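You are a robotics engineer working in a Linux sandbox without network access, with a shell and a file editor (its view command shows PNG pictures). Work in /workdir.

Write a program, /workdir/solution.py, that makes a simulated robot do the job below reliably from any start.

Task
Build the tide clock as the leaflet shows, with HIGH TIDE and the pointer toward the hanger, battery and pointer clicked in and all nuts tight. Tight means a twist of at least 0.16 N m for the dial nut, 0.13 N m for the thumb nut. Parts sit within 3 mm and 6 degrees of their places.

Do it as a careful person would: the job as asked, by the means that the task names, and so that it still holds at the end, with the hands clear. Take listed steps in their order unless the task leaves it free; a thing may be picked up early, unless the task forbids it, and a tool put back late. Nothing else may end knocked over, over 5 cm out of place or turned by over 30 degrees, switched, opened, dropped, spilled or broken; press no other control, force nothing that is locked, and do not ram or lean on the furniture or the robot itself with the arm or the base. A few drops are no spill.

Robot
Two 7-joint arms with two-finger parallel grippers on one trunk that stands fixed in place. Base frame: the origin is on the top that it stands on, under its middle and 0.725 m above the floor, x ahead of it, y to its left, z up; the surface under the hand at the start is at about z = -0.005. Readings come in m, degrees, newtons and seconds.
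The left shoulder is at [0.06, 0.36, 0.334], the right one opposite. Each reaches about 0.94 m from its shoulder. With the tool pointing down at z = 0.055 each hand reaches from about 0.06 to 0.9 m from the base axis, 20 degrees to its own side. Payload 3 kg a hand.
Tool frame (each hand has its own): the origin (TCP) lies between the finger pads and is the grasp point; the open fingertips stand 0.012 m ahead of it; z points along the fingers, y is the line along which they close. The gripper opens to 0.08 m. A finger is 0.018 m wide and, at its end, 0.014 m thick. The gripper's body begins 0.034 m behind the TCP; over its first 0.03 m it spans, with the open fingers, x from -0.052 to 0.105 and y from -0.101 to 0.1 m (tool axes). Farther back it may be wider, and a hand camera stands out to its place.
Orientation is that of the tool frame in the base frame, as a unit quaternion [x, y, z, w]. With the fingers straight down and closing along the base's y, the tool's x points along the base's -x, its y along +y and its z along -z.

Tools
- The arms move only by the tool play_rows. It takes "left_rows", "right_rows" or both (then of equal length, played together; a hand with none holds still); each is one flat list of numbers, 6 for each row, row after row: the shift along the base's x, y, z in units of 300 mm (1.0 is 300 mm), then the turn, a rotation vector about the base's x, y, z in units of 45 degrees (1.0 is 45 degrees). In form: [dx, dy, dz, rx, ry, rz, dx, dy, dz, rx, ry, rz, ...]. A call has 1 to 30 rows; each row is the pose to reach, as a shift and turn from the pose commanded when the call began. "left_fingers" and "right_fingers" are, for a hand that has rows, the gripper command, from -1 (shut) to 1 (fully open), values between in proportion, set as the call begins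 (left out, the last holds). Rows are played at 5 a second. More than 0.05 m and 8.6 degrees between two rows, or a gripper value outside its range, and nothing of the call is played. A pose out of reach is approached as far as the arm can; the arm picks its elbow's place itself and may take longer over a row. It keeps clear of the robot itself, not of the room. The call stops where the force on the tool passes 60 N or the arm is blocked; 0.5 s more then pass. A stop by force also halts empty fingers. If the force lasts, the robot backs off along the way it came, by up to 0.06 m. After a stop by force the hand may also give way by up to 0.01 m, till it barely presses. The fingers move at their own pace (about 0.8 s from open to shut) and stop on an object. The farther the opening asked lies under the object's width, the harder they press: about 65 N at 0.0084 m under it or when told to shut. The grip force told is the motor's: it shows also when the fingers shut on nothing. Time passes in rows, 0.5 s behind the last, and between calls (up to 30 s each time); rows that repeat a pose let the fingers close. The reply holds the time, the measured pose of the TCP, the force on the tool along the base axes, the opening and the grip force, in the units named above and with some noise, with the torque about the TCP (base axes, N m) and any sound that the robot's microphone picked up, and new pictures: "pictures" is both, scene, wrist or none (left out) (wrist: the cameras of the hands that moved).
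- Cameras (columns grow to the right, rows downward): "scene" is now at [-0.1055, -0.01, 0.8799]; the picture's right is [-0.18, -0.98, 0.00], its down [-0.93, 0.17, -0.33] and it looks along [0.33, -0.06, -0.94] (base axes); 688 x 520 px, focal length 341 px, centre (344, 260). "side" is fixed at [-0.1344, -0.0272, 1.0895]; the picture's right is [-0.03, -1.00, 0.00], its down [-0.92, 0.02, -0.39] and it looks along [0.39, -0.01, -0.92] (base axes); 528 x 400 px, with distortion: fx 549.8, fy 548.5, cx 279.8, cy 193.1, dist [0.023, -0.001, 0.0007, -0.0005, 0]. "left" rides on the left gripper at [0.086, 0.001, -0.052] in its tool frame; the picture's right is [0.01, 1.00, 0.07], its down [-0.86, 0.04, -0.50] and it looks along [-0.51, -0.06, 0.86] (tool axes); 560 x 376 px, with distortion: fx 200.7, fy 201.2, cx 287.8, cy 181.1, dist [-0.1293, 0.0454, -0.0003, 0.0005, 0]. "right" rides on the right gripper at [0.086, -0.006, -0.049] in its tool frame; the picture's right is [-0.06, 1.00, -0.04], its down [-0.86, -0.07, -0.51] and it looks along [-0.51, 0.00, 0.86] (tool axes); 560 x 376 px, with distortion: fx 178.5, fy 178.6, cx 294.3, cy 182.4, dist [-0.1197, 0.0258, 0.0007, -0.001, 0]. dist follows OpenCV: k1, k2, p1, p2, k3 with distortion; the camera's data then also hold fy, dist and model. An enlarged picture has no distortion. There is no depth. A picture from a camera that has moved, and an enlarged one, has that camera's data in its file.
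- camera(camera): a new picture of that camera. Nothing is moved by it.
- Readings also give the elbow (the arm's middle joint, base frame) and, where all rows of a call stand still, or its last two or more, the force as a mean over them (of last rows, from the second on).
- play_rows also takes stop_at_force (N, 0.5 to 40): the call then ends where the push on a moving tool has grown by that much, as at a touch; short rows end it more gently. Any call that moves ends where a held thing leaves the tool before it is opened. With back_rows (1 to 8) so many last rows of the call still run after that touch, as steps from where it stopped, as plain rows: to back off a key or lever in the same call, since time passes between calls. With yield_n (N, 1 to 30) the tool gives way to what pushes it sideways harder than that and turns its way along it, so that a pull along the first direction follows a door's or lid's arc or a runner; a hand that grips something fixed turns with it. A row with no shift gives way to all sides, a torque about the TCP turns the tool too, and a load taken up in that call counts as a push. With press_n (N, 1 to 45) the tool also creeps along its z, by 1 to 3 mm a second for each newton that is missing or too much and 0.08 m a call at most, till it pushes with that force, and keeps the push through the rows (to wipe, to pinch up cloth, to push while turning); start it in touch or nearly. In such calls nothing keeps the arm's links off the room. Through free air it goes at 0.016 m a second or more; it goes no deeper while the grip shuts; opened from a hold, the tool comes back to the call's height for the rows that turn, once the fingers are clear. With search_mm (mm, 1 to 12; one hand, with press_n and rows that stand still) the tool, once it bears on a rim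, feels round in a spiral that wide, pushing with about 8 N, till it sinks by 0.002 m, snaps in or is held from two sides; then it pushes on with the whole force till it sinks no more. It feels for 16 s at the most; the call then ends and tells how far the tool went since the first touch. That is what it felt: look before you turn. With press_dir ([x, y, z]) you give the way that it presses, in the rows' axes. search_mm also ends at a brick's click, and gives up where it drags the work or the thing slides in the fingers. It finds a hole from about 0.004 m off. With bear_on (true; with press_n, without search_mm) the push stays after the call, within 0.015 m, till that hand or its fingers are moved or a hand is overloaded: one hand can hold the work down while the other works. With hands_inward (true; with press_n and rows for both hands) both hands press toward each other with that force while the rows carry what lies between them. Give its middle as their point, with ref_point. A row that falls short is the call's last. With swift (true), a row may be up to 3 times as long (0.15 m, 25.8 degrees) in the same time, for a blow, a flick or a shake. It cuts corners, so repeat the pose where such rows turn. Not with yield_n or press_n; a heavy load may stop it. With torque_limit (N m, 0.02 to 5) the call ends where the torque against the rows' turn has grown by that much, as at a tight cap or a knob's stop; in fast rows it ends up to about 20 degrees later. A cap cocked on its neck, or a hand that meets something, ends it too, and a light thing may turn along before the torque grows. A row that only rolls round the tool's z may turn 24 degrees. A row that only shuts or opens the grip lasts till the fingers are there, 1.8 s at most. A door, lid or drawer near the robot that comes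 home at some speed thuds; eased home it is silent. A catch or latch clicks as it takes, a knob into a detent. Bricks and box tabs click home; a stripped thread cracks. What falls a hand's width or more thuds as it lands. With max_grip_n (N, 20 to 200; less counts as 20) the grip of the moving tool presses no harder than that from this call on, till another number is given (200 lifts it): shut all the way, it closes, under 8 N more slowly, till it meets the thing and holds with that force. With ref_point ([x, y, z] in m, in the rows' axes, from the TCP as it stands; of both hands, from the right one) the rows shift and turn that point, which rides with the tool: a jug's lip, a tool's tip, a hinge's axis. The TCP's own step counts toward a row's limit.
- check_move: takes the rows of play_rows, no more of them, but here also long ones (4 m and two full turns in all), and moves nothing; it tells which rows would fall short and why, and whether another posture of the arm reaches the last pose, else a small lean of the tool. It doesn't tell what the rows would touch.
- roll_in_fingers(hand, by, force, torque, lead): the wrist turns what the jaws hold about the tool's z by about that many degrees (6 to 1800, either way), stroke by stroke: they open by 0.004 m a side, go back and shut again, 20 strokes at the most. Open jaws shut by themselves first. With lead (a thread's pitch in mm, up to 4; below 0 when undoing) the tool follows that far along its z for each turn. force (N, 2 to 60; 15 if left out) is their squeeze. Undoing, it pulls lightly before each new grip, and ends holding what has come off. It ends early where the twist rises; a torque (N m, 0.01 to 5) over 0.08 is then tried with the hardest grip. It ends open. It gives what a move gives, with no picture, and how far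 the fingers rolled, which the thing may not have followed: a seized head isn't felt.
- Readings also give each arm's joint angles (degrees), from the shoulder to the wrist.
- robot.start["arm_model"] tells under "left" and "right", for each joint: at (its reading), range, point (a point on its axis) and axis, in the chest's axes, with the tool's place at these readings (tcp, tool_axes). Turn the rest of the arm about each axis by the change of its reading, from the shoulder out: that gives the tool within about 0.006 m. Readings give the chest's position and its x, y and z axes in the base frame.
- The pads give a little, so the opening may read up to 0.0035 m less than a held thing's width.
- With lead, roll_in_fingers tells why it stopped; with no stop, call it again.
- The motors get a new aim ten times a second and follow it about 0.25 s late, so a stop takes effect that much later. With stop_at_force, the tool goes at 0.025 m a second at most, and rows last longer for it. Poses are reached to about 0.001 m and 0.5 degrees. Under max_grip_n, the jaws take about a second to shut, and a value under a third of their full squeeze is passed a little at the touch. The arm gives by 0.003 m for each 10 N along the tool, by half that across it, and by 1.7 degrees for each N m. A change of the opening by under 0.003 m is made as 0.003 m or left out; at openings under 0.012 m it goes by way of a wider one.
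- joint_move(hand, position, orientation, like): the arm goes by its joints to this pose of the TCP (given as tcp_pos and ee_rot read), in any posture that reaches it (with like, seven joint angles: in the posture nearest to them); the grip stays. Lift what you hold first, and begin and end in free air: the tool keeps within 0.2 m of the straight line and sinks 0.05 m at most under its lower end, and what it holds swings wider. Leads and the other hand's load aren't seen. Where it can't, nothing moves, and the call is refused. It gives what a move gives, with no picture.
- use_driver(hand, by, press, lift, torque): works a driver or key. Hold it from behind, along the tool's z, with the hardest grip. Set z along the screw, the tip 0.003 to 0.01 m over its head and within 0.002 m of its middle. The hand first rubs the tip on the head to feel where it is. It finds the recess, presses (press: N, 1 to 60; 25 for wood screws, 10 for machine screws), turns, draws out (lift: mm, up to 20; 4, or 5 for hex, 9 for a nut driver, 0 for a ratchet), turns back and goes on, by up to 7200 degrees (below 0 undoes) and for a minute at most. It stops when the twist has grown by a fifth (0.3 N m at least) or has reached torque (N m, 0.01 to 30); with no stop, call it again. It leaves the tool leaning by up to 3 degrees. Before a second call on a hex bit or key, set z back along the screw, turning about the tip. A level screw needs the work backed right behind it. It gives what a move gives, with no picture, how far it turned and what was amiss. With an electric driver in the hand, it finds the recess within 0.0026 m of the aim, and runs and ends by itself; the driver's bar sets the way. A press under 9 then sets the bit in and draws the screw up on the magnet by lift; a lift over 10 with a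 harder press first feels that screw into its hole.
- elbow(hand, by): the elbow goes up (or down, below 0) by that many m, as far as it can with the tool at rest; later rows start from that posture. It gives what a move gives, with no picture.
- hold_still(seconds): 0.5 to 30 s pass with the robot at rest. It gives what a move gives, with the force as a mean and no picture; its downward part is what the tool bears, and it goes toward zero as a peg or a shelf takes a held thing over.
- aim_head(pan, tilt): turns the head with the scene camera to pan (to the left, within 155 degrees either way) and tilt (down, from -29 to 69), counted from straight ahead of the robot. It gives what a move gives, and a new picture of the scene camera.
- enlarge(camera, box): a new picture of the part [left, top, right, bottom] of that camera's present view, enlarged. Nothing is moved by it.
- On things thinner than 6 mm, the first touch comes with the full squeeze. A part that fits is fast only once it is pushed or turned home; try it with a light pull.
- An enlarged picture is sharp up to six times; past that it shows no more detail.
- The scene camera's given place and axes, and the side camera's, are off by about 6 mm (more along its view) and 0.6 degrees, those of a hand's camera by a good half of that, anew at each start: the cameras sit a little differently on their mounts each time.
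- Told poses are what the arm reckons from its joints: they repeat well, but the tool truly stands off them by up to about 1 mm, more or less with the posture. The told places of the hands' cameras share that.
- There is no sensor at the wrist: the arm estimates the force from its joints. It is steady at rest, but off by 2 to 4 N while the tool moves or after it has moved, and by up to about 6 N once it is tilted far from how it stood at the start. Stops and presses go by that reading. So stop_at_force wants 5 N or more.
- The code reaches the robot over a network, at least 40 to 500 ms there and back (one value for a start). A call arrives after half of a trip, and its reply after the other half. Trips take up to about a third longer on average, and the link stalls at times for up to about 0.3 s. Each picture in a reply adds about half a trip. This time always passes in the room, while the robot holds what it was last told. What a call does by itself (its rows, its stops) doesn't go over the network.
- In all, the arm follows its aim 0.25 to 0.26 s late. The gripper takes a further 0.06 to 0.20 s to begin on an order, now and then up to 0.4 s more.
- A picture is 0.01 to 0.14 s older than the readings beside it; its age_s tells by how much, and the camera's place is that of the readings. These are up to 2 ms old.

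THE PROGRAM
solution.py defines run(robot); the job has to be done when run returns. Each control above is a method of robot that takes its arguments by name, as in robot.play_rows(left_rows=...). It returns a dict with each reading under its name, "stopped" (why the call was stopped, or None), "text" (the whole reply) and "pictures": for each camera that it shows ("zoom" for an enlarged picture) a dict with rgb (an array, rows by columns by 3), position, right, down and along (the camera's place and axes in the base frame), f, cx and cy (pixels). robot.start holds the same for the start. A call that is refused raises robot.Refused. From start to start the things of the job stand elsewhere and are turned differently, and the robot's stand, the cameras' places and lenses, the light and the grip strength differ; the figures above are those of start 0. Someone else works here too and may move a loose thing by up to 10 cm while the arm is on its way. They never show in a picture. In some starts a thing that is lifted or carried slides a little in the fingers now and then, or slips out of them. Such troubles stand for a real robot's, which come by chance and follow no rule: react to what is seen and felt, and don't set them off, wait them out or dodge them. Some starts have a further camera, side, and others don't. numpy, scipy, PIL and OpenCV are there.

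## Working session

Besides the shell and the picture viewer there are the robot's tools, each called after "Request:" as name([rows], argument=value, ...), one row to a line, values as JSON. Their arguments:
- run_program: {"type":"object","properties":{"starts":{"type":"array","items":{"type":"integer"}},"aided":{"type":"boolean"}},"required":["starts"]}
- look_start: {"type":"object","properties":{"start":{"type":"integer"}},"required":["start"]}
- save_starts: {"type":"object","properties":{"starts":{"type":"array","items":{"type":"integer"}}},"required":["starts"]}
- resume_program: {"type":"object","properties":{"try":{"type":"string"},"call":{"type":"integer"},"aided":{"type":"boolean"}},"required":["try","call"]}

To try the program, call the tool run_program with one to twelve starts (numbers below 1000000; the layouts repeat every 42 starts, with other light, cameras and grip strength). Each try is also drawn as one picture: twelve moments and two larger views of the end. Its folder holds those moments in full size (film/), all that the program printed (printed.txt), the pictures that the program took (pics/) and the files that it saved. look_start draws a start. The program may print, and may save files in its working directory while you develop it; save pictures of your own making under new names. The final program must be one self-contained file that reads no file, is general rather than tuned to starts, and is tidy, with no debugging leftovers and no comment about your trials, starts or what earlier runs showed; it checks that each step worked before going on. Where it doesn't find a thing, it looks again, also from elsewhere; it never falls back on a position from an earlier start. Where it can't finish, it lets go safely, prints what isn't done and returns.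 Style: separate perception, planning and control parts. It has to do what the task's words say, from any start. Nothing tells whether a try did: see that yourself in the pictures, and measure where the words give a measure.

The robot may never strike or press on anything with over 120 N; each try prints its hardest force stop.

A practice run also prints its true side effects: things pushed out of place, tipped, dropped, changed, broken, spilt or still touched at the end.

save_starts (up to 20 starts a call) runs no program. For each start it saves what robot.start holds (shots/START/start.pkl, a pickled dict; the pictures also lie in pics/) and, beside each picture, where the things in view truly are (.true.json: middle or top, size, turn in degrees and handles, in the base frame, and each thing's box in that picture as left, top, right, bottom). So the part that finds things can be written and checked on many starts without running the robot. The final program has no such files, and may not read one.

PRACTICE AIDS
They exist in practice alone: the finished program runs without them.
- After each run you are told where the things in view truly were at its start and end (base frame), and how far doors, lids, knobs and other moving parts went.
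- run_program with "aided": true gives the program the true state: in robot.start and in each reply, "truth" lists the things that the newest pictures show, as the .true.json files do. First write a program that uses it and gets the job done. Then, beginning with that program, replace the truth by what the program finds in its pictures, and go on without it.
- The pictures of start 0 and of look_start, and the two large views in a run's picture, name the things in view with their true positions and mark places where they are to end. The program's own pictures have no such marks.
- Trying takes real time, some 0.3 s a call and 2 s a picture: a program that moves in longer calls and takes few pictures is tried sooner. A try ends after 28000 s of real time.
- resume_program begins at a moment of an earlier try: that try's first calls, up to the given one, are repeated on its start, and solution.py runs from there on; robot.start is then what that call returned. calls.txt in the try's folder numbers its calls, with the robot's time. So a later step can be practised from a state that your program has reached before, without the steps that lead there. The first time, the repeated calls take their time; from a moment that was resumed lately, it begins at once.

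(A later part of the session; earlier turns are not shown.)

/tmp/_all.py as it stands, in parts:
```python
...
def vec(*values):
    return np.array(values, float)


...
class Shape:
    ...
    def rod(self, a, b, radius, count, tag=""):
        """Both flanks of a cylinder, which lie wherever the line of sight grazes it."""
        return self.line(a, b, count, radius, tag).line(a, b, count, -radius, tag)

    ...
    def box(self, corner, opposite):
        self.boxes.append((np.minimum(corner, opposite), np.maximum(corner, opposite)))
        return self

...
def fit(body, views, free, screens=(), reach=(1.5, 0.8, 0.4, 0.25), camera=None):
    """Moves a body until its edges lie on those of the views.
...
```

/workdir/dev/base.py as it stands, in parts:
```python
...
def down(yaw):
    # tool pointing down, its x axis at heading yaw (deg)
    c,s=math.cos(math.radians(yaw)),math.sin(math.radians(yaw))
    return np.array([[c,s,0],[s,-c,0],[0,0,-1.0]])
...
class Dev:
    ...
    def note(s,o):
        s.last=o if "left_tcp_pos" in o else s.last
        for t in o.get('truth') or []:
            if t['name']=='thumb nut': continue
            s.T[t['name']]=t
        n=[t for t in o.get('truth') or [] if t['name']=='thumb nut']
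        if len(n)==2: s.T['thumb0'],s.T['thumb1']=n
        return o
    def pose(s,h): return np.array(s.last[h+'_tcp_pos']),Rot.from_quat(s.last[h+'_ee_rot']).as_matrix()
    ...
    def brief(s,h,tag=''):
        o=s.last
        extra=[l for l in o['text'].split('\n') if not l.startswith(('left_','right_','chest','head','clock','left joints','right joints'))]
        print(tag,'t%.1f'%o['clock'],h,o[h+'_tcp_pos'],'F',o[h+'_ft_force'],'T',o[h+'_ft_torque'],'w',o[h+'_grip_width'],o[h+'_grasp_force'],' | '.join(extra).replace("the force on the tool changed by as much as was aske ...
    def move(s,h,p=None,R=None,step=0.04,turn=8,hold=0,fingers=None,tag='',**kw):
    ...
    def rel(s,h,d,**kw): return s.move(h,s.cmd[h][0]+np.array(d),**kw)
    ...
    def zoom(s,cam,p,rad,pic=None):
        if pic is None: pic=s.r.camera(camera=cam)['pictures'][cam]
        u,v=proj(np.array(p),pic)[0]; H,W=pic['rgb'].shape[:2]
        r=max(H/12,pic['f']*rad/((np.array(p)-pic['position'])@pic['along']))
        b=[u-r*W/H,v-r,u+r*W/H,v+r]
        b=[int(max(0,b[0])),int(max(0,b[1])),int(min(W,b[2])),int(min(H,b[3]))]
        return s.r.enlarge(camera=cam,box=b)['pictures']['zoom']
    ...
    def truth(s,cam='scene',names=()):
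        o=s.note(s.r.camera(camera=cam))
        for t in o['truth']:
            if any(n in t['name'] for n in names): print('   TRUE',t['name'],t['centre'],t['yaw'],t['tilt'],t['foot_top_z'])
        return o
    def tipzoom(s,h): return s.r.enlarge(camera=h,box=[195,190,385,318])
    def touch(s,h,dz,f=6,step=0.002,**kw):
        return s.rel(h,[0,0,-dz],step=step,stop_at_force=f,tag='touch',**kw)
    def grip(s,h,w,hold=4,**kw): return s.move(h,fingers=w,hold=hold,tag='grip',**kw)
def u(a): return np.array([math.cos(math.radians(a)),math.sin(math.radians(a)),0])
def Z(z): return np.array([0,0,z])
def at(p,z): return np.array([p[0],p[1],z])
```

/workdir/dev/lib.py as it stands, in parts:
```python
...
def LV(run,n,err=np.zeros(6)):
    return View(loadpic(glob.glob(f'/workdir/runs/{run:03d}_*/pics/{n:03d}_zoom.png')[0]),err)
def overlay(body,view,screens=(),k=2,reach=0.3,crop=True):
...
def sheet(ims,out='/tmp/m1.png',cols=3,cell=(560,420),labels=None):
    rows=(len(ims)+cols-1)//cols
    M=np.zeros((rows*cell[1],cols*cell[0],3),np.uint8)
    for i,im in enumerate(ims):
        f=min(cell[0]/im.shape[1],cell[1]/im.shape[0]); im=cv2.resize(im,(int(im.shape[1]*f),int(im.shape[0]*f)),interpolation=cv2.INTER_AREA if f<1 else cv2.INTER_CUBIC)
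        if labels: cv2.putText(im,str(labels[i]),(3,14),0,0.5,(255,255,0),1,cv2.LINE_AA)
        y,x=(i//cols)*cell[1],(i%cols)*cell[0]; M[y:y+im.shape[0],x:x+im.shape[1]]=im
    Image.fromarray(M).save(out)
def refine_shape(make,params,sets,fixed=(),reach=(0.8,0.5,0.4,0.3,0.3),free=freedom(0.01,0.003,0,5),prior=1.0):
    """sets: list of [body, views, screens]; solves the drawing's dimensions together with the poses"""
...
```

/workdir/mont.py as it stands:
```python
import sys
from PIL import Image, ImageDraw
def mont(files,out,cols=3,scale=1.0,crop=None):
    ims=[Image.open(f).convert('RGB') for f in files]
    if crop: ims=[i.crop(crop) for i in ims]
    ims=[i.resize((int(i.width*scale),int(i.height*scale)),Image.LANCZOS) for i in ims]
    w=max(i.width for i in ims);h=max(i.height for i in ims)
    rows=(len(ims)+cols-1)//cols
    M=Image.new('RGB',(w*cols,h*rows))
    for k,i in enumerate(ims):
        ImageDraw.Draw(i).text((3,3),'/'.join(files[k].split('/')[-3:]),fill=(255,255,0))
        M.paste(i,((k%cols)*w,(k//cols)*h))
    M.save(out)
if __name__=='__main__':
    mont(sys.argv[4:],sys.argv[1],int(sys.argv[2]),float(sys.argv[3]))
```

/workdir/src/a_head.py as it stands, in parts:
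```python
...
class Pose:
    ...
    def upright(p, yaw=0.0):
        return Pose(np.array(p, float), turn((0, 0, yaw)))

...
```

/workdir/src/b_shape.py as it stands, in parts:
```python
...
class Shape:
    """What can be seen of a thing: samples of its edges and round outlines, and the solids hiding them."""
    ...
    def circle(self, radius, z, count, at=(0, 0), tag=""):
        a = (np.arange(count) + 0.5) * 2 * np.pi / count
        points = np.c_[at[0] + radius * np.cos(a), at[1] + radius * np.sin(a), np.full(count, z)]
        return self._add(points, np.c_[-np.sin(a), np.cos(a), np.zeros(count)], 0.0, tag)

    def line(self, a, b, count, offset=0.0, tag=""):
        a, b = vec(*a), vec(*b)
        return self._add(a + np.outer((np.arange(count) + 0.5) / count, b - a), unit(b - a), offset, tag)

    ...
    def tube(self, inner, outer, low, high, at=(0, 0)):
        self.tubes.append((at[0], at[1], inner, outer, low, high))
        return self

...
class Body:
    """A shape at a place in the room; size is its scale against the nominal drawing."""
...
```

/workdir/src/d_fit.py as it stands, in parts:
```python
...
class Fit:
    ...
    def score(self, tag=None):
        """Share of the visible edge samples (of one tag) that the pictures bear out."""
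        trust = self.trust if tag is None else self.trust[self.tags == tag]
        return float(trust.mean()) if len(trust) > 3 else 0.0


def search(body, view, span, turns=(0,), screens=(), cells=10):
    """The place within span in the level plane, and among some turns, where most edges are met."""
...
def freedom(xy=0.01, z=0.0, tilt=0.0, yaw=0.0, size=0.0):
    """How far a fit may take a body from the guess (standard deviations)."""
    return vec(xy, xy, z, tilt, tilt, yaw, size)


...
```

View /tmp/m1.png

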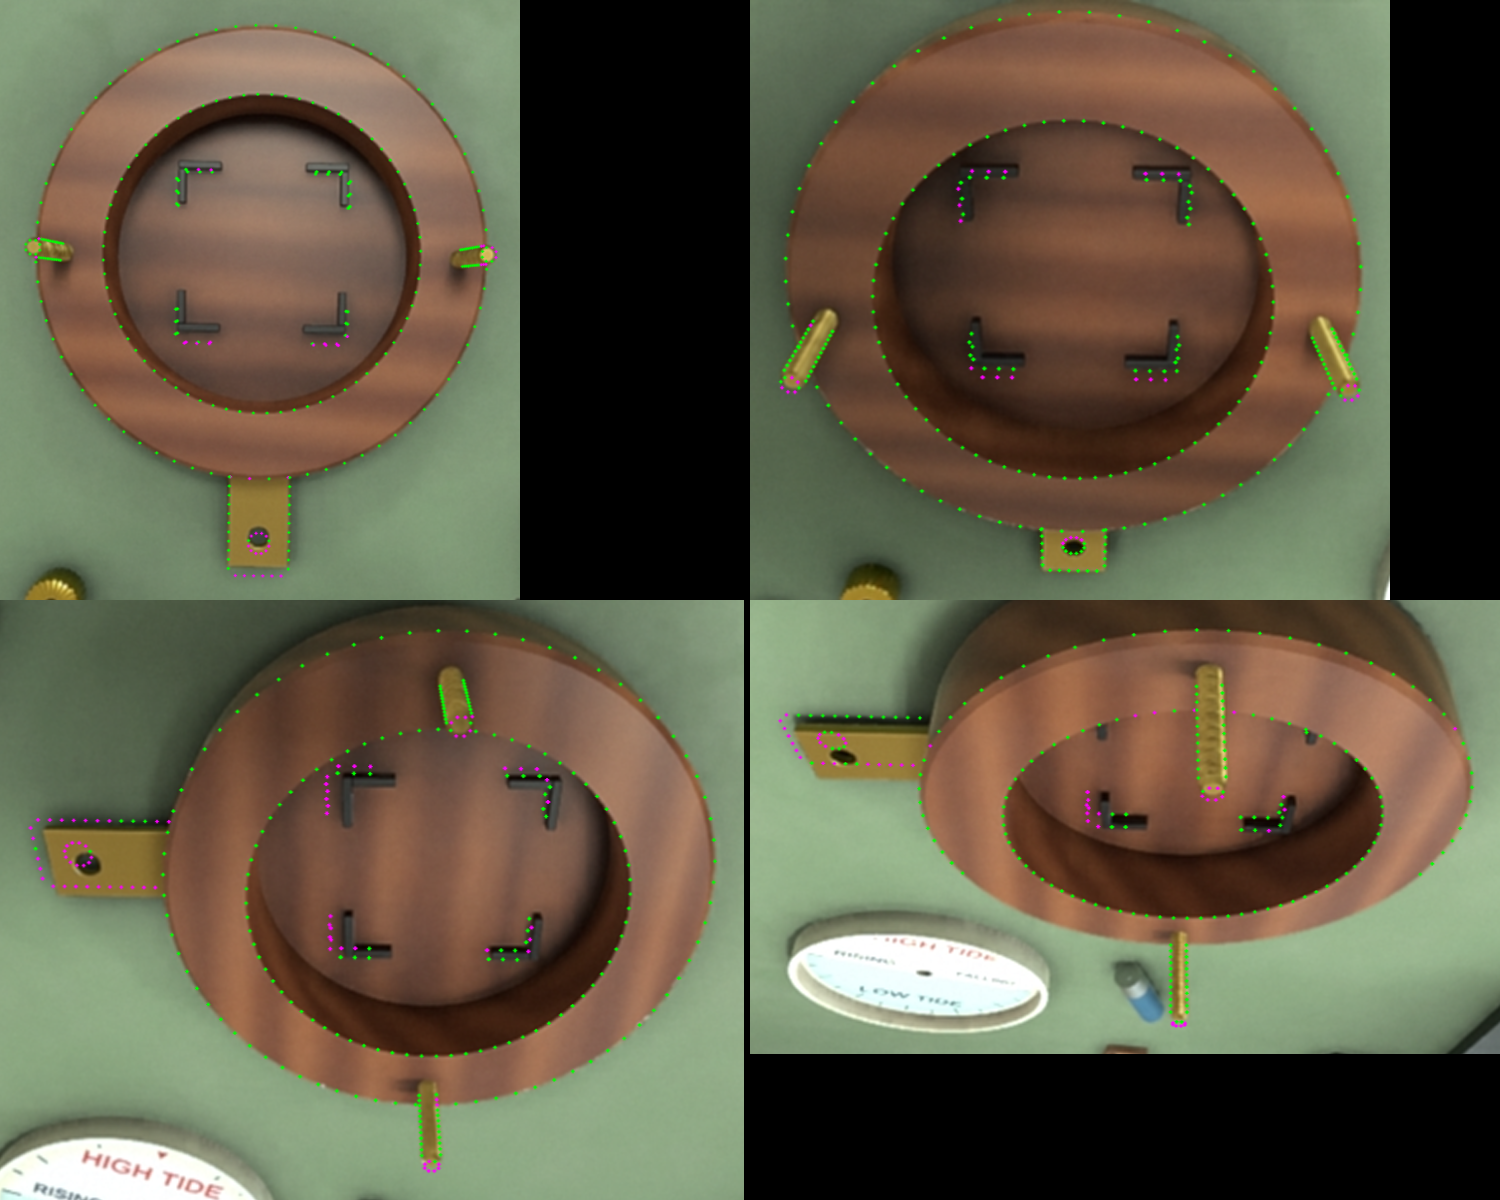

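```bash
cd /workdir/dev; cat > t1.py <<'E'
from lib import *
def case(R=76.4,ri=53.3,h=33,ch=2,fl=6,sx=66,sr=2.75,st=65.5,hw=11.7,hl=120,ht=4.5,hy=108,hr=4,bi=30,bo=33,bt=11,be=17,by=-4):
    s=Shape().tube(ri,R-ch,0,h).tube(ri,R,0,h-ch).tube(0,R,0,fl)
    s.circle(R,h-ch,72).circle(ri,h,72)
    s.circle(hr,ht,12,(0,hy)).line((-hw+1,hl,ht),(hw-1,hl,ht),6)
    for a in(-1,1):
        s.rod((a*sx,0,h+3),(a*sx,0,st-3),sr,12,'stud').tube(0,sr-0.3,h,st,(a*sx,0)).circle(sr-0.6,st,8,(a*sx,0))
        s.line((a*hw,R+2,ht),(a*hw,hl-1,ht),12)
        for b in(-1,1):
            for e in(bi,bo):
              for z in (fl,bt):
                s.line((a*be,by+b*e,z),(a*(bi-1),by+b*e,z),3,tag='br').line((a*e,by+b*be,z),(a*e,by+b*(bi-1),z),3,tag='br')
            s.box((a*(be-1),by+b*bi,fl),(a*bo,by+b*bo,bt)).box((a*bi,by+b*(be-1),fl),(a*bo,by+b*bo,bt))
    return s
def ring(R=76.5,h=19,co=1.5,ri=51,ci=2,hx=66,hr=3.4,zo=17.5,zi=17):
    s=Shape().tube(ri+ci,R-co,0,h).tube(ri,R,0,min(zo,zi))
    s.circle(R,zo,72).circle(R-co,h,36).circle(ri,zi,72).circle(ri+ci,h,36).circle(R,0,36)
    for a in(-1,1): s.circle(hr,h,16,(a*hx,0))
    return s
def dial(R=61.5,ri=58,h=12,f=2,hr=4.3):
    s=Shape().tube(ri,R,0,h).tube(hr,R,0,f)
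    s.circle(R,h,72).circle(ri,h,72).circle(R,0,36).circle(hr,f,16)
    for a in(-1,1): s.line((a*7,0,f),(a*46,0,f),14)
    return s
def nut(R=9.5,h=13,hr=3,rt=9.2,zt=12.7):
    return Shape().tube(hr,R-0.5,0,h-0.5).circle(rt,zt,36).circle(hr,h,24).rod((0,0,1),(0,0,h-2),R,8).circle(R,0.3,24)
def pointer(R=6.3,zc=9,bw=3.2,zb=3,tip=52,tail=18,sh=36,tw=4,tn=2.8,z0=1):
    s=Shape().tube(0,R-.3,0,zc+1).tube(0,4,0,12.5).rod((0,0,1),(0,0,zc-1),R,8).circle(R,zc,32).box((-bw+.3,-tail+.3,z0),(bw-.3,sh,zb))
    for z in (z0,zb):
      s.line((-3,-tail,z),(3,-tail,z),4)
      for a in(-1,1): s.line((a*bw,8,z),(a*bw,sh,z),12).line((a*bw,sh,z),(0,tip,z),8).line((a*tn,-7,z),(a*tw,-tail,z),6)
    return s
def movement(w=28.7,by=-4,h=9.5,br=8,bh=25,tr=3.8,th=38,pr=1.9,ph=48,cx0=26,cx1=28,cy0=-28,cy1=-16,ch=21,kx0=13,kx1=19,kh=17,ky=-22,k0=7.3,k1=10):
    s=Shape().box((-w+.3,by-w+.3,0),(w-.3,by+w-.3,h)).tube(0,br-.2,0,bh).tube(0,tr-.3,0,th).tube(0,pr-.2,0,ph)
    s.rod((0,0,h+1),(0,0,bh),br,6).circle(br,bh,24).rod((0,0,bh+1),(0,0,th-1),tr,8).circle(tr,bh,16).rod((0,0,th+1),(0,0,ph-1),pr,6).circle(pr-.6,ph,8).circle(tr,th-1,12)
    for a in(-1,1):
        for z in(0.5,h): s.line((a*w,by-w+2,z),(a*w,by+w-2,z),14).line((-w+2,by+a*w,z),(w-2,by+a*w,z),14)
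        s.box((a*cx0,cy0,h),(a*cx1,cy1,ch))
        for x in(cx0,cx1): s.line((a*x,cy0+1,ch),(a*x,cy1-1,ch),6)
        for y in(cy0,cy1):
            s.line((a*(cx0+.5),y,ch),(a*(cx1-.5),y,ch),2)
            for x in(cx0,cx1): s.line((a*x,y,h+1),(a*x,y,ch-1),4)
        for b in(-1,1):
            s.box((a*kx0,ky+b*k0,h),(a*kx1,ky+b*k1,kh))
            for k in(k0,k1):
                s.line((a*(kx0+.5),ky+b*k,kh),(a*(kx1-.5),ky+b*k,kh),3)
                for x in(kx0,kx1): s.line((a*x,ky+b*k,h+1),(a*x,ky+b*k,kh-1),3)
    return s
import inspect
defaults=lambda f:{k:v.default for k,v in inspect.signature(f).parameters.items()}
CAM=vec(.003,.003,.004,.4,.4,.4)
if __name__=='__main__':
    V=[LV(6,n) for n in(4,7,10,12)]
    b=Body(case(),Pose.upright((0.3435,0.1085,-0.008),-89),0.9993)
    F=fit(b,V,freedom(0.01,0.003,0,3),reach=(4,3,2,1.5,1,0.6,0.4),camera=(np.zeros(6),CAM))
    P=defaults(case)
    for it in range(3):
        S=[[F.body,V]]
        P=refine_shape(case,P,S,fixed=('be','h'),free=freedom(0.01,0.003,0,3),reach=(0.8,0.5),prior=3)
        F=fit(S[0][0],V,freedom(0.01,0.003,0,3,0.01),reach=(1,0.6,0.4),camera=(F.camera_error,CAM))
        print(F.body.pose.p,F.body.pose.yaw,F.body.size,F.camera_error,F.score())
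    ims=[overlay(F.body,V[2])]; E=F.camera_error; z=F.body.pose.p[2]
    def do(make,ns,xy,yaw,E,P=None,cal=False,fixed=(),show=(-1,)):
        V=[LV(6,n,E) for n in ns]; P=P or defaults(make)
        b=Body(make(**P),Pose.upright((*xy,z),yaw),1.0)
        if not cal: b=search(b,V[0],0.004)
        for it in range(3):
            G=fit(b,V,freedom(0.01,0,0,3),reach=(3,2,1,0.6,0.4)[(0 if cal and not it else 2):],camera=(E,CAM*0.7) if cal else None); E=G.camera_error if cal else E
            S=[[G.body,V]]; P=refine_shape(make,P,S,fixed=fixed,free=freedom(0.01,0,0,3),reach=(0.6,0.4,0.3),prior=1); b=S[0][0]
        print(make.__name__,b.pose.p,b.pose.yaw,E); ims.extend(overlay(b,V[k],k=3) for k in show); return E
    do(ring,(14,17),(.365,-.148),-168,E)
    do(pointer,(19,22,24),(.221,-.019),1,E,show=(0,2))
    do(nut,(27,29),(.181,-.193),0,E,dict(R=8.2,h=8.7,hr=4,rt=7.3,zt=8.7))
    do(nut,(32,34),(.503,-.013),0,E)
    EL=do(dial,(38,40),(.462,.293),159,np.zeros(6),cal=True)
    do(movement,(50,52,55),(.2205,.441),-120,EL,cal=True,show=(0,2),fixed=('ph',))
    sheet(ims,cols=3,cell=(600,440))
E
python3 t1.py | grep -B1 -v "^{"
```

```text
{'R': 76.42, 'ri': 53.3, 'h': 33.0, 'ch': 1.94, 'fl': 4.65, 'sx': 65.96, 'sr': 2.73, 'st': 64.28, 'hw': 11.55, 'hl': 118.72, 'ht': 5.66, 'hy': 106.69, 'hr': 3.56, 'bi': 30.25, 'bo': 31.83, 'bt': 10.44, 'be': 17.0, 'by': -3.88} trust 0.72 rms 0.38
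[ 0.3435  0.1086 -0.0082] -88.71231351932931 0.9980717774541702 [-0.0007 -0.0008  0.0053  0.1028  0.293  -0.1256] 0.7310990600593416
{'R': 76.42, 'ri': 53.3, 'h': 33.0, 'ch': 1.92, 'fl': 3.43, 'sx': 65.93, 'sr': 2.76, 'st': 63.92, 'hw': 11.44, 'hl': 116.54, 'ht': 7.91, 'hy': 105.09, 'hr': 3.48, 'bi': 30.71, 'bo': 31.69, 'bt': 10.27, 'be': 17.0, 'by': -3.53} trust 0.77 rms 0.33
[ 0.3435  0.1086 -0.0081] -88.82025590674714 0.996541556360364 [-0.0005 -0.0008  0.0057  0.1033  0.2282 -0.0424] 0.7987016747882089
{'R': 76.42, 'ri': 53.3, 'h': 33.0, 'ch': 1.92, 'fl': 2.43, 'sx': 65.95, 'sr': 2.77, 'st': 63.84, 'hw': 11.44, 'hl': 116.5, 'ht': 7.96, 'hy': 105.04, 'hr': 3.45, 'bi': 31.2, 'bo': 31.38, 'bt': 11.3, 'be': 17.0, 'by': -3.5} trust 0.81 rms 0.32
[ 0.3436  0.1086 -0.008 ] -88.79603702161151 0.9950190877698646 [-0.0005 -0.0009  0.006   0.0974  0.2461 -0.0709] 0.8103990289908954
--
{'R': 75.07, 'h': 18.34, 'co': 1.09, 'ri': 52.78, 'ci': 2.01, 'hx': 65.38, 'hr': 2.9, 'zo': 15.56, 'zi': 16.26} trust 0.87 rms 0.29
ring [ 0.3657 -0.1476 -0.008 ] -167.55675931506673 [-0.0005 -0.0009  0.006   0.0974  0.2461 -0.0709]
--
{'R': 6.02, 'zc': 7.15, 'bw': 2.82, 'zb': 1.76, 'tip': 48.6, 'tail': 16.8, 'sh': 33.48, 'tw': 3.76, 'tn': 2.69, 'z0': 0.2} trust 0.80 rms 0.48
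pointer [ 0.2214 -0.0174 -0.008 ] 0.8541029359203574 [-0.0005 -0.0009  0.006   0.0974  0.2461 -0.0709]
--
{'R': 7.66, 'h': 9.49, 'hr': 3.94, 'rt': 7.75, 'zt': 9.44} trust 0.50 rms 0.59
nut [ 0.1837 -0.1901 -0.008 ] -0.17793418155039487 [-0.0005 -0.0009  0.006   0.0974  0.2461 -0.0709]
--
{'R': 9.79, 'h': 12.88, 'hr': 3.03, 'rt': 9.75, 'zt': 12.31} trust 0.77 rms 0.93
nut [ 0.5035 -0.013  -0.008 ] 3.1195591732724632 [-0.0005 -0.0009  0.006   0.0974  0.2461 -0.0709]
--
{'R': 61.48, 'ri': 58.38, 'h': 11.8, 'f': 3.08, 'hr': 4.09} trust 0.89 rms 0.13
dial [ 0.4619  0.2944 -0.008 ] 158.8655625313773 [ 0.0001 -0.0005  0.0047 -0.0222 -0.0413 -0.1333]
--
{'w': 28.74, 'by': -4.15, 'h': 9.66, 'br': 7.97, 'bh': 26.09, 'tr': 3.9, 'th': 37.43, 'pr': 1.93, 'ph': 48.0, 'cx0': 25.72, 'cx1': 28.29, 'cy0': -26.94, 'cy1': -15.16, 'ch': 19.8, 'kx0': 14.02, 'kx1': 19.8, 'kh': 17.82, 'ky': -21.02, 'k0': 7.44, 'k1': 10.26} trust 0.72 rms 0.55
movement [ 0.2205  0.441  -0.008 ] -119.72073556372409 [-0.0007  0.      0.0006  0.25   -0.007  -0.1283]
```

View /tmp/m1.png

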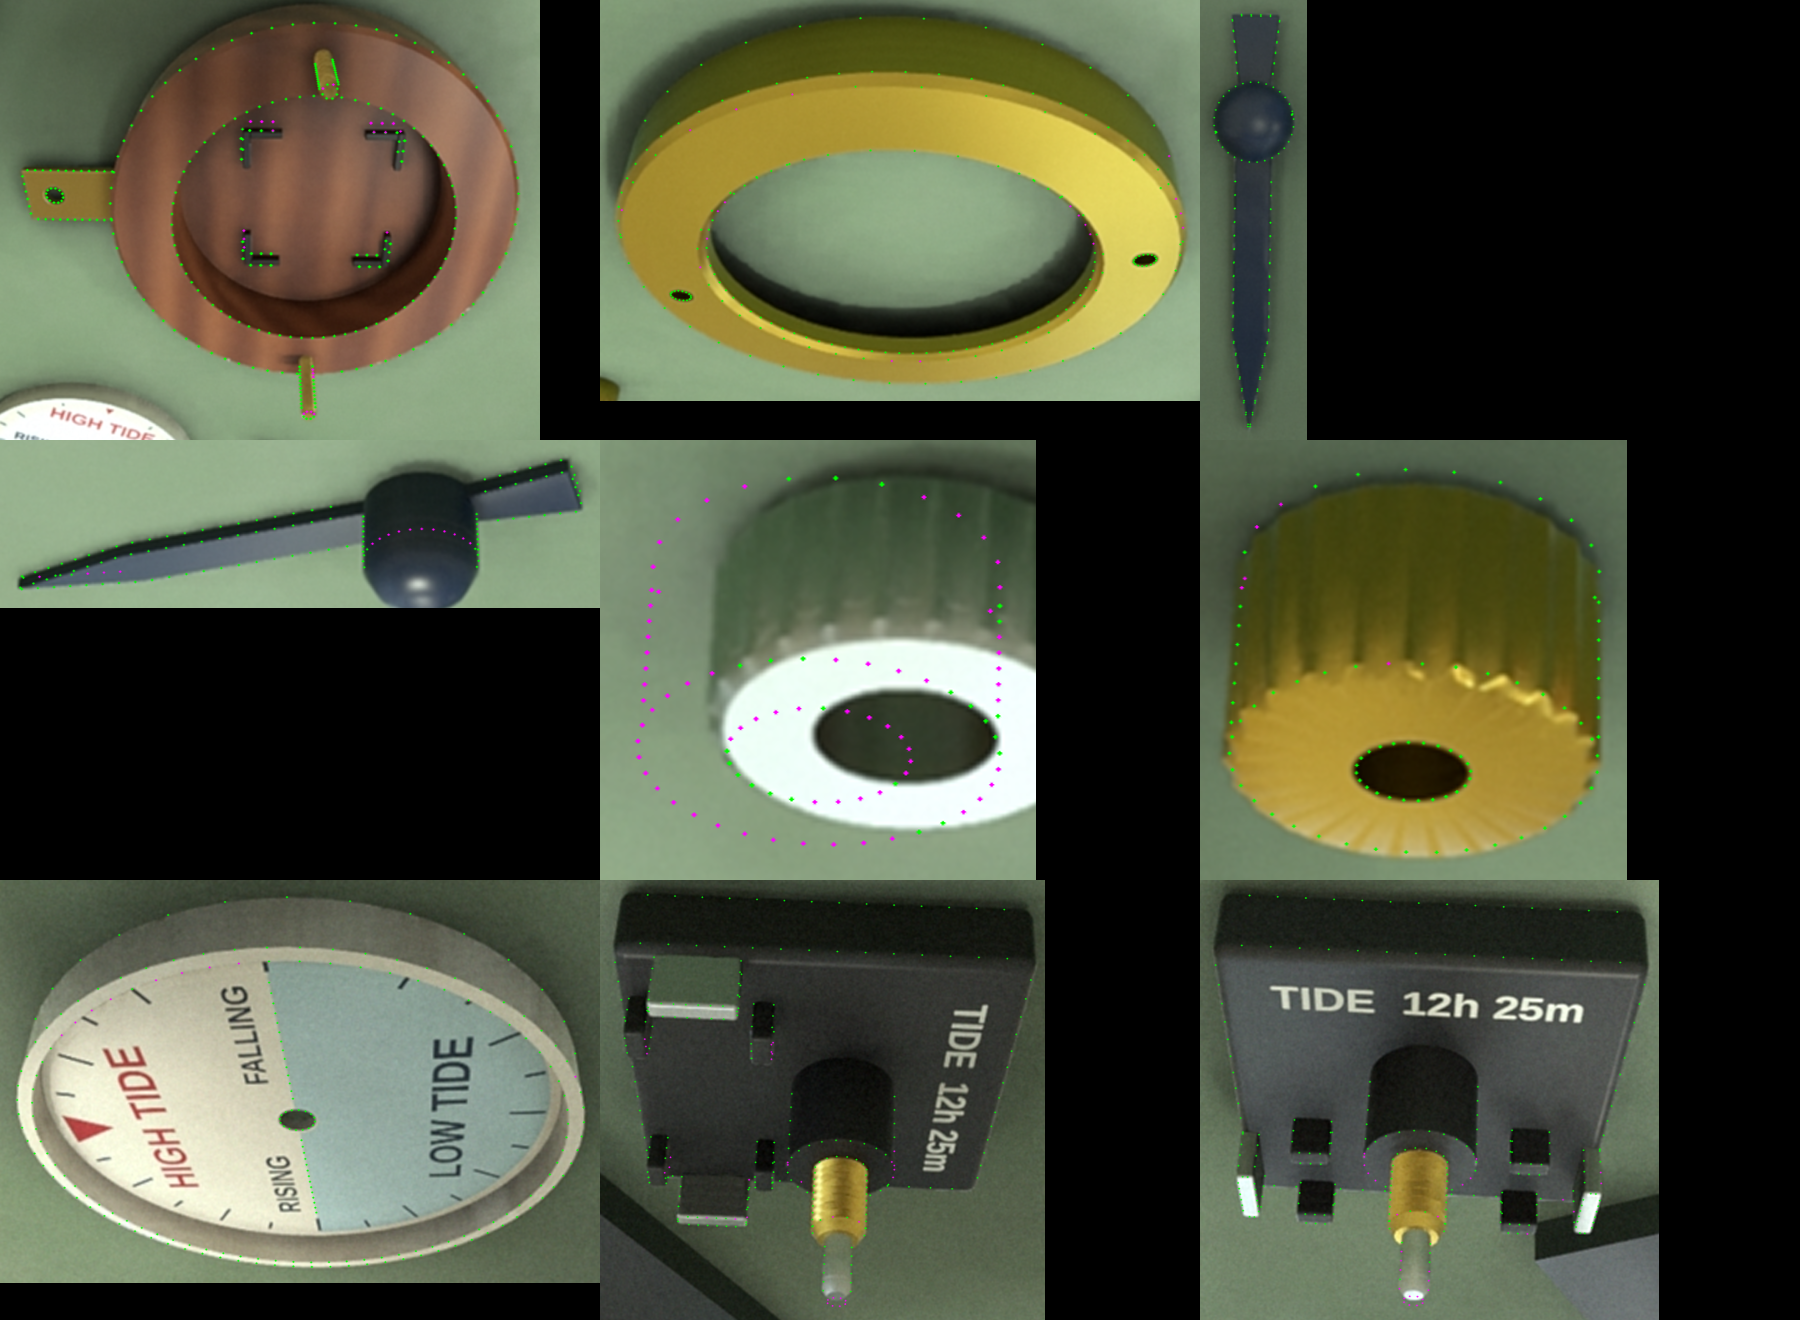

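```bash
cd /workdir/dev; sed -i "s/def case(R=76.4.*/def case(R=80,ri=55.8,h=33,ch=2,fl=6,sx=69,sr=2.9,st=66,hw=12,hl=122,ht=6,hy=110,hr=3.6,bi=30,bo=33,bt=11,be=17,by=-4):/; s/fixed=('be','h')/fixed=('be','h','R','fl')/; s/freedom(0.01,0.003,0,3,0.01),reach/freedom(0.01,0.003,0,3),reach/; s/camera=(np.zeros(6),CAM))/camera=(vec(0,0,-.003,0,0,0),CAM))/; s/def ring(R=76.5.*/def ring(R=79,h=19,co=1.5,ri=55,ci=2,hx=69,hr=3.1,zo=17,zi=17):/; s/def dial(R=61.5,ri=58,h=12,f=2,/def dial(R=63,ri=60,h=12,f=3,/; s/159,np.zeros(6),cal=True)/159,np.zeros(6),cal=True,fixed=('R',))/" t1.py; python3 t1.py | grep -B1 -v "^{" | tail -22
```

```text
{'R': 80.0, 'ri': 55.79, 'h': 33.0, 'ch': 2.07, 'fl': 6.0, 'sx': 69.05, 'sr': 2.9, 'st': 65.16, 'hw': 11.99, 'hl': 121.97, 'ht': 6.61, 'hy': 109.98, 'hr': 3.61, 'bi': 29.48, 'bo': 32.47, 'bt': 10.71, 'be': 17.0, 'by': -4.0} trust 0.85 rms 0.30
[ 0.3426  0.1086 -0.0081] -88.87367906345207 0.9993 [-0.0003 -0.0007 -0.0062  0.1048  0.2147  0.0099] 0.8497966069474624
{'R': 80.0, 'ri': 55.79, 'h': 33.0, 'ch': 2.07, 'fl': 6.0, 'sx': 69.05, 'sr': 2.9, 'st': 65.13, 'hw': 11.99, 'hl': 121.96, 'ht': 6.69, 'hy': 109.97, 'hr': 3.62, 'bi': 29.48, 'bo': 32.47, 'bt': 10.71, 'be': 17.0, 'by': -3.99} trust 0.85 rms 0.30
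[ 0.3426  0.1086 -0.0081] -88.83615482832467 0.9993 [-0.0004 -0.0007 -0.0061  0.098   0.2359 -0.0293] 0.8500526009877613
--
{'R': 79.28, 'h': 18.93, 'co': 1.16, 'ri': 55.73, 'ci': 2.13, 'hx': 69.04, 'hr': 3.06, 'zo': 15.97, 'zi': 16.76} trust 0.87 rms 0.30
ring [ 0.3658 -0.1475 -0.0081] -167.60484508871207 [-0.0004 -0.0007 -0.0061  0.098   0.2359 -0.0293]
--
{'R': 6.46, 'zc': 7.44, 'bw': 2.99, 'zb': 1.7, 'tip': 51.63, 'tail': 18.02, 'sh': 35.74, 'tw': 3.96, 'tn': 2.7, 'z0': 1.7} trust 0.81 rms 0.42
pointer [ 0.2214 -0.0184 -0.0081] 0.8309131095520071 [-0.0004 -0.0007 -0.0061  0.098   0.2359 -0.0293]
--
{'R': 9.23, 'h': 8.33, 'hr': 4.28, 'rt': 8.46, 'zt': 8.32} trust 0.82 rms 0.38
nut [ 0.1814 -0.1932 -0.0081] -0.23102552881414706 [-0.0004 -0.0007 -0.0061  0.098   0.2359 -0.0293]
--
{'R': 10.08, 'h': 13.52, 'hr': 3.26, 'rt': 10.51, 'zt': 12.89} trust 0.75 rms 0.85
nut [ 0.5036 -0.013  -0.0081] 1.6843449269473842 [-0.0004 -0.0007 -0.0061  0.098   0.2359 -0.0293]
--
{'R': 63.0, 'ri': 59.83, 'h': 12.04, 'f': 3.09, 'hr': 4.19} trust 0.89 rms 0.13
dial [ 0.4619  0.2943 -0.0081] 158.88936982574725 [-0.0002 -0.0002 -0.0001 -0.0097 -0.0183 -0.1506]
--
{'w': 28.77, 'by': -4.16, 'h': 9.67, 'br': 7.98, 'bh': 26.13, 'tr': 3.9, 'th': 37.48, 'pr': 1.94, 'ph': 48.0, 'cx0': 25.75, 'cx1': 28.32, 'cy0': -26.97, 'cy1': -15.17, 'ch': 19.81, 'kx0': 14.04, 'kx1': 19.82, 'kh': 17.83, 'ky': -21.04, 'k0': 7.45, 'k1': 10.27} trust 0.72 rms 0.55
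movement [ 0.2205  0.441  -0.0081] -119.69199794511479 [-0.0008  0.0001  0.0005  0.2874  0.0328 -0.1258]
```

```bash
cd /workdir
cat > solution.py <<'E'
import sys; sys.path.insert(0,'/workdir/dev')
from base import *
def run(robot):
    sys.stdout=open('log.txt','w',buffering=1)
    d=Dev(robot); T=dict(d.T); s=0.975; z0=-0.0077
    cy=T['wooden clock case']['yaw']; C=np.array(T['wooden clock case']['centre'])-u(cy+90)*0.021*s
    d.move('right',[0.4,-0.45,0.3])
    h='left'
    my=T['clock movement']['yaw']; M=np.array(T['clock movement']['centre'])+u(my+90)*0.004
    d.move(h,at(M,0.12),down(my+270),fingers=0.025)
    d.move(h,at(M,z0+0.039),step=0.02); d.grip(h,0)
    d.move(h,at(M,0.13)); d.move(h,at(C,0.13),down(cy+270))
    d.move(h,at(C,z0+0.055),step=0.02); d.touch(h,0.025); d.truth(h,['move','case']); d.tipzoom(h)
    d.grip(h,0.02);  d.move(h,at(C,0.1),step=0.02); d.truth(h,['move','case'])
    B=np.array(T['clock battery']['centre']); by=T['clock battery']['yaw']
    d.move(h,[0.45,0.55,0.3])
    h='right'
    d.move(h,[0.3,0.05,0.15],down(by+270),fingers=0.035)
    d.move(h,None,down(by+360))
    d.move(h,at(B+u(by)*0.018,0.08)); d.move(h,at(B+u(by)*0.018,z0+0.016),step=0.02); d.grip(h,0); d.rel(h,Z(0.11))
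    S=C+u(cy-90)*0.021*s
    d.move(h,at(S+u(cy)*0.018,0.11),down(cy)); d.move(h,at(S+u(cy)*0.018,z0+0.046),step=0.02); d.truth(h,['batt']); print(S)
    d.touch(h,0.02); d.truth(h,['batt']); d.tipzoom(h)
    d.grip(h,0.02); d.rel(h,Z(0.03)); d.truth(h,['batt'])
    d.move(h,at(C+u(cy-90)*0.026,z0+0.06),fingers=0,hold=4); d.touch(h,0.025); d.truth(h,['batt']); d.tipzoom(h)
    for f in (10,20,30):
        d.move(h,hold=8,press_n=f,tag='press%d'%f); d.truth(h,['batt'])
    d.rel(h,Z(0.06)); d.truth(h,['batt','move','case']); d.zoom(h,at(C,0.01),0.05)
    d.move('right',[0.4,-0.45,0.3])
    h='left'
    D=np.array(T['tide dial']['centre']); dy=T['tide dial']['yaw']; a=180
    d.move(h,at(D+u(dy+a)*0.0615*s,0.1),down(dy+a+90),fingers=0.02); d.move(h,at(d.cmd[h][0],z0+0.016),step=0.02); d.grip(h,0); d.rel(h,Z(0.1)); d.truth(h,['tide'])
    d.move(h,at(C+u(cy+a)*0.0615*s,0.1),down(cy+a+90)); d.truth(h,['tide'])
E
```

```text
(no output)
```

Request:
run_program(starts=[2], aided=true)

```text
start 2: the program ran to its end; ended at 74 s after 51 calls; force stops 0; side effects: tc dial is still touched; picture: runs/011_start2/film.png
truly, at the start (base frame, m): wooden clock case middle [0.404, -0.071, 0.024], turned -134.0 degrees; clock movement middle [0.309, 0.097, 0.016], turned -59.0 degrees; tide dial middle [0.352, 0.239, -0.002], turned -94.0 degrees; porthole ring middle [0.431, -0.289, 0.001], turned 33.0 degrees; clock battery middle [0.165, 0.15, -0.001], turned -54.0 degrees; dial nut middle [0.309, -0.362, -0.004], turned -18.0 degrees; clock pointer middle [0.255, -0.187, -0.002], turned -139.0 degrees; thumb nut middle [0.249, 0.019, -0.002], turned -95.0 degrees; thumb nut middle [0.208, -0.102, -0.002], turned -155.0 degrees; leaflet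 middle [0.643, 0.037, 0.13], turned -82.0 degrees
truly, at the end (base frame, m): wooden clock case middle [0.404, -0.071, 0.024], turned -134.0 degrees; clock movement middle [0.387, -0.054, 0.021], turned -134.0 degrees; tide dial middle [0.39, -0.056, 0.089], turned -134.0 degrees; porthole ring middle [0.431, -0.289, 0.001], turned 33.0 degrees; clock battery middle [0.375, -0.043, 0.016], turned -134.0 degrees; dial nut middle [0.309, -0.362, -0.004], turned -18.0 degrees; clock pointer middle [0.255, -0.187, -0.002], turned -139.0 degrees; thumb nut middle [0.249, 0.019, -0.002], turned -95.0 degrees; thumb nut middle [0.208, -0.102, -0.002], turned -155.0 degrees; leaflet middle [0.643, 0.037, 0.13], turned -82.0 degrees
```

```bash
cd /workdir; R=$(ls -d runs/* | tail -1); grep -v "^ t" $R/log.txt; tail -8 $R/calls.txt; cd $R/pics;  Z=($(ls *zoom.png | grep -v ^000) $(ls *left.png | tail -2)); python3 /workdir/mont.py /tmp/m1.png 3 0.8 ${Z[@]}
```

```text
grip t8.6 left [0.312, 0.0995, 0.0314] F [-0.3, -1.5, 0.6] T [0.26, 0.01, 0.01] w 0.0058 59.7 
touch t16.2 left [0.3893, -0.0569, 0.0372] F [0.7, 0.1, 1.8] T [0.15, 0.23, 0.14] w 0.0058 60.5 stopped in row 8 (left hand): FORCE
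   TRUE wooden clock case [0.404, -0.071, 0.024] -134.0 0 [-0.008, 0.057]
   TRUE clock movement [0.387, -0.054, 0.021] -134.0 0 [-0.002, 0.045]
grip t18.6 left [0.3893, -0.0569, 0.0371] F [0.8, -0.1, 1.5] T [0.16, 0.24, 0.13] w 0.0199 0.0 
   TRUE wooden clock case [0.404, -0.071, 0.024] -134.0 0 [-0.008, 0.057]
   TRUE clock movement [0.387, -0.054, 0.021] -134.0 0 [-0.002, 0.045]
grip t36.7 right [0.175, 0.1347, 0.0078] F [0.4, -2.5, -0.1] T [-0.03, -0.15, 0.23] w 0.012 60.4 
   TRUE clock battery [0.375, -0.043, 0.029] -134.0 11 [0.021, 0.037]
[ 0.37454304 -0.04255374  0.024     ]
touch t43.8 right [0.3623, -0.0559, 0.031] F [-0.4, -2.1, 0.7] T [0.19, -0.01, 0.32] w 0.012 60.3 stopped in row 6 (right hand): FORCE
   TRUE clock battery [0.375, -0.043, 0.022] -134.0 11 [0.014, 0.03]
grip t45.8 right [0.3623, -0.0559, 0.031] F [0.4, -2.3, 0.2] T [0.17, 0.01, 0.29] w 0.0199 0.0 
   TRUE clock battery [0.375, -0.043, 0.022] -134.0 11 [0.014, 0.03]
touch t50.3 right [0.3698, -0.0388, 0.0405] F [0.3, -1.9, 1.4] T [0.19, -0.08, 0.17] w 0.0 45.7 stopped in row 8 (right hand): FORCE
   TRUE clock battery [0.375, -0.043, 0.022] -134.0 11 [0.014, 0.03]
press10 t52.8 right [0.3696, -0.0383, 0.0387] F [-2.0, -3.7, 9.0] T [0.13, -0.1, 0.2] w 0.0 46.0 
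   TRUE clock battery [0.375, -0.043, 0.02] -134.0 11 [0.012, 0.028]
press20 t55.3 right [0.37, -0.0384, 0.0349] F [-5.2, -7.3, 22.5] T [-0.06, -0.06, 0.16] w 0.0 46.1 heard: snap
   TRUE clock battery [0.375, -0.042, 0.016] -134.0 11 [0.008, 0.024]
press30 t57.7 right [0.3701, -0.0383, 0.0348] F [-8.1, -8.9, 31.5] T [-0.21, -0.08, 0.15] w 0.0 45.4 
   TRUE clock battery [0.375, -0.042, 0.016] -134.0 11 [0.008, 0.024]
   TRUE wooden clock case [0.404, -0.071, 0.024] -134.0 0 [-0.008, 0.057]
   TRUE clock movement [0.387, -0.054, 0.021] -134.0 0 [-0.002, 0.045]
   TRUE clock battery [0.375, -0.043, 0.016] -134.0 11 [0.008, 0.024]
grip t68.9 left [0.3562, 0.2996, 0.0077] F [0.6, -0.2, 0.6] T [0.03, 0.12, 0.14] w 0.0022 60.0 
   TRUE tide dial [0.352, 0.24, 0.098] -94.0 0 [0.092, 0.104]
   TRUE tide dial [0.39, -0.056, 0.089] -134.0 0 [0.083, 0.096]
44 62.0 s play_rows
45 65.2 s play_rows
46 67.1 s play_rows
47 68.9 s play_rows
48 70.9 s play_rows
49 71.0 s camera
50 73.7 s play_rows
51 73.8 s camera
```

View /tmp/m1.png

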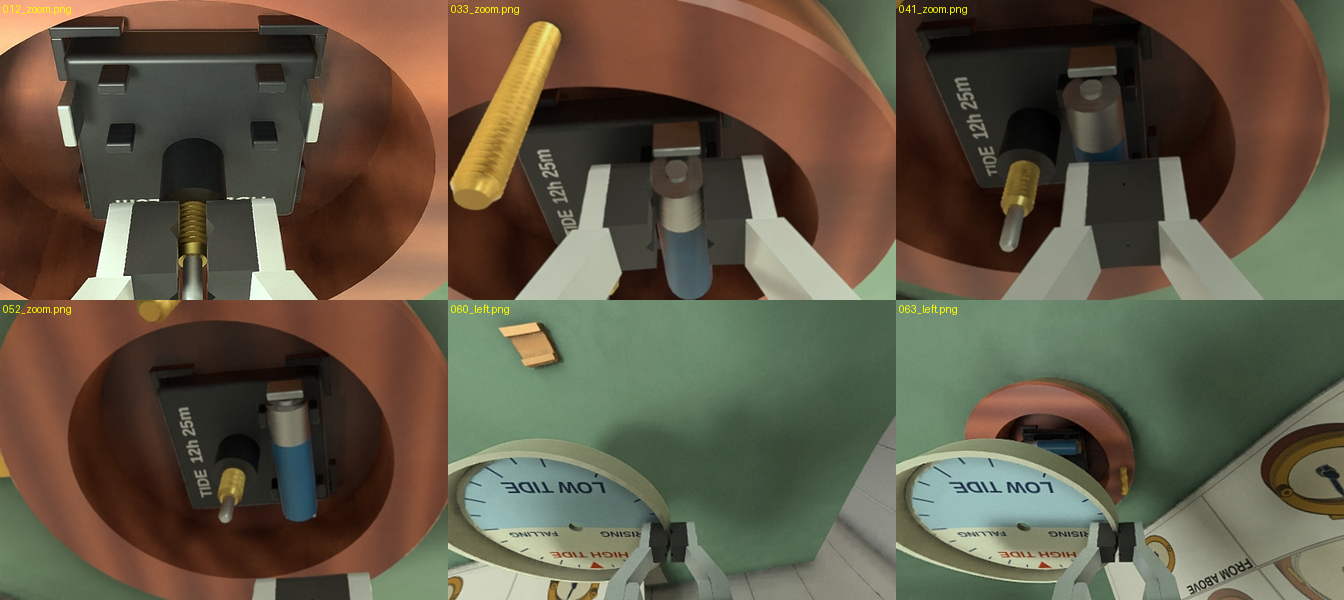

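```bash
cd /workdir; cat > solution.py <<'E'
import sys; sys.path.insert(0,'/workdir/dev')
from base import *
def run(robot):
    sys.stdout=open('log.txt','w',buffering=1)
    d=Dev(robot); d.truth(); T=dict(d.T); s=0.975; z0=-0.0077
    cy=T['wooden clock case']['yaw']; C=np.array(T['wooden clock case']['centre'])-u(cy+90)*0.021*s
    h='left'
    D=np.array(T['tide dial']['centre']); dy=T['tide dial']['yaw']; a=225
    d.move(h,at(D+u(dy+a)*0.0615*s,0.1),down(dy+a+90),fingers=0.02); d.move(h,at(d.cmd[h][0],z0+0.016),step=0.02); d.grip(h,0); d.rel(h,Z(0.1)); d.truth(h,['tide'])
    d.move(h,at(C+u(cy+a)*0.0615*s,0.1),down(cy+a+90)); d.move(h,at(d.cmd[h][0],z0+0.075),step=0.02); d.truth(h,['tide'])
    d.touch(h,0.03); d.truth(h,['tide']); d.grip(h,0.012); d.rel(h,Z(0.06),step=0.02); d.truth(h,['tide','case'])
    d.move(h,[0.45,0.45,0.3])
    h='right'
    N=np.array([0.309, -0.362, -0.004])
    d.move(h,at(N,0.1)+[0.03,0,0],down(180),fingers=0.035); d.move(h,at(N,z0+0.03),step=0.02); d.move(h,at(N,z0+0.013),step=0.005); d.grip(h,0); d.tipzoom(h); d.rel(h,[0.03,0.03,0.1]); d.truth(h,['dial nut'])
    d.move(h,at(C,0.1),down(270)); d.move(h,at(C,z0+0.072),step=0.02); d.tipzoom(h); d.touch(h,0.03); d.truth(h,['dial nut']); d.tipzoom(h)
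    d.move(h,hold=5,press_n=5,tag='press'); d.truth(h,['dial nut'])
    for i in range(4):
        o=d.note(robot.roll_in_fingers(hand=h,by=720,lead=1.0,torque=0.2)); d.brief(h,'roll'); d.truth(h,['dial','case']); d.tipzoom(h)
E
```

```text
(no output)
```

Request:
resume_program(try="011_start2", call=44, aided=true)

```text
start 2: the program ran to its end; ended at 331 s after 42 calls; force stops 0; side effects: tc dial is still touched; picture: runs/012_start2/film.png
truly, at the start (base frame, m): wooden clock case middle [0.404, -0.071, 0.024], turned -134.0 degrees; clock movement middle [0.309, 0.097, 0.016], turned -59.0 degrees; tide dial middle [0.352, 0.239, -0.002], turned -94.0 degrees; porthole ring middle [0.431, -0.289, 0.001], turned 33.0 degrees; clock battery middle [0.165, 0.15, -0.001], turned -54.0 degrees; dial nut middle [0.309, -0.362, -0.004], turned -18.0 degrees; clock pointer middle [0.255, -0.187, -0.002], turned -139.0 degrees; thumb nut middle [0.249, 0.019, -0.002], turned -95.0 degrees; thumb nut middle [0.208, -0.102, -0.002], turned -155.0 degrees; leaflet middle [0.643, 0.037, 0.13], turned -82.0 degrees
truly, at the end (base frame, m): wooden clock case middle [0.373, -0.067, 0.024], turned 116.0 degrees; clock movement middle [0.394, -0.056, 0.022], turned 116.0 degrees; tide dial middle [0.391, -0.057, 0.03], turned 59.0 degrees; porthole ring middle [0.431, -0.289, 0.001], turned 33.0 degrees; clock battery middle [0.409, -0.049, 0.017], turned 115.0 degrees; dial nut middle [0.391, -0.058, 0.032], turned -180.0 degrees; clock pointer middle [0.255, -0.187, -0.002], turned -139.0 degrees; thumb nut middle [0.249, 0.019, -0.002], turned -95.0 degrees; thumb nut middle [0.208, -0.102, -0.002], turned -155.0 degrees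; leaflet middle [0.643, 0.037, 0.13], turned -82.0 degrees
```

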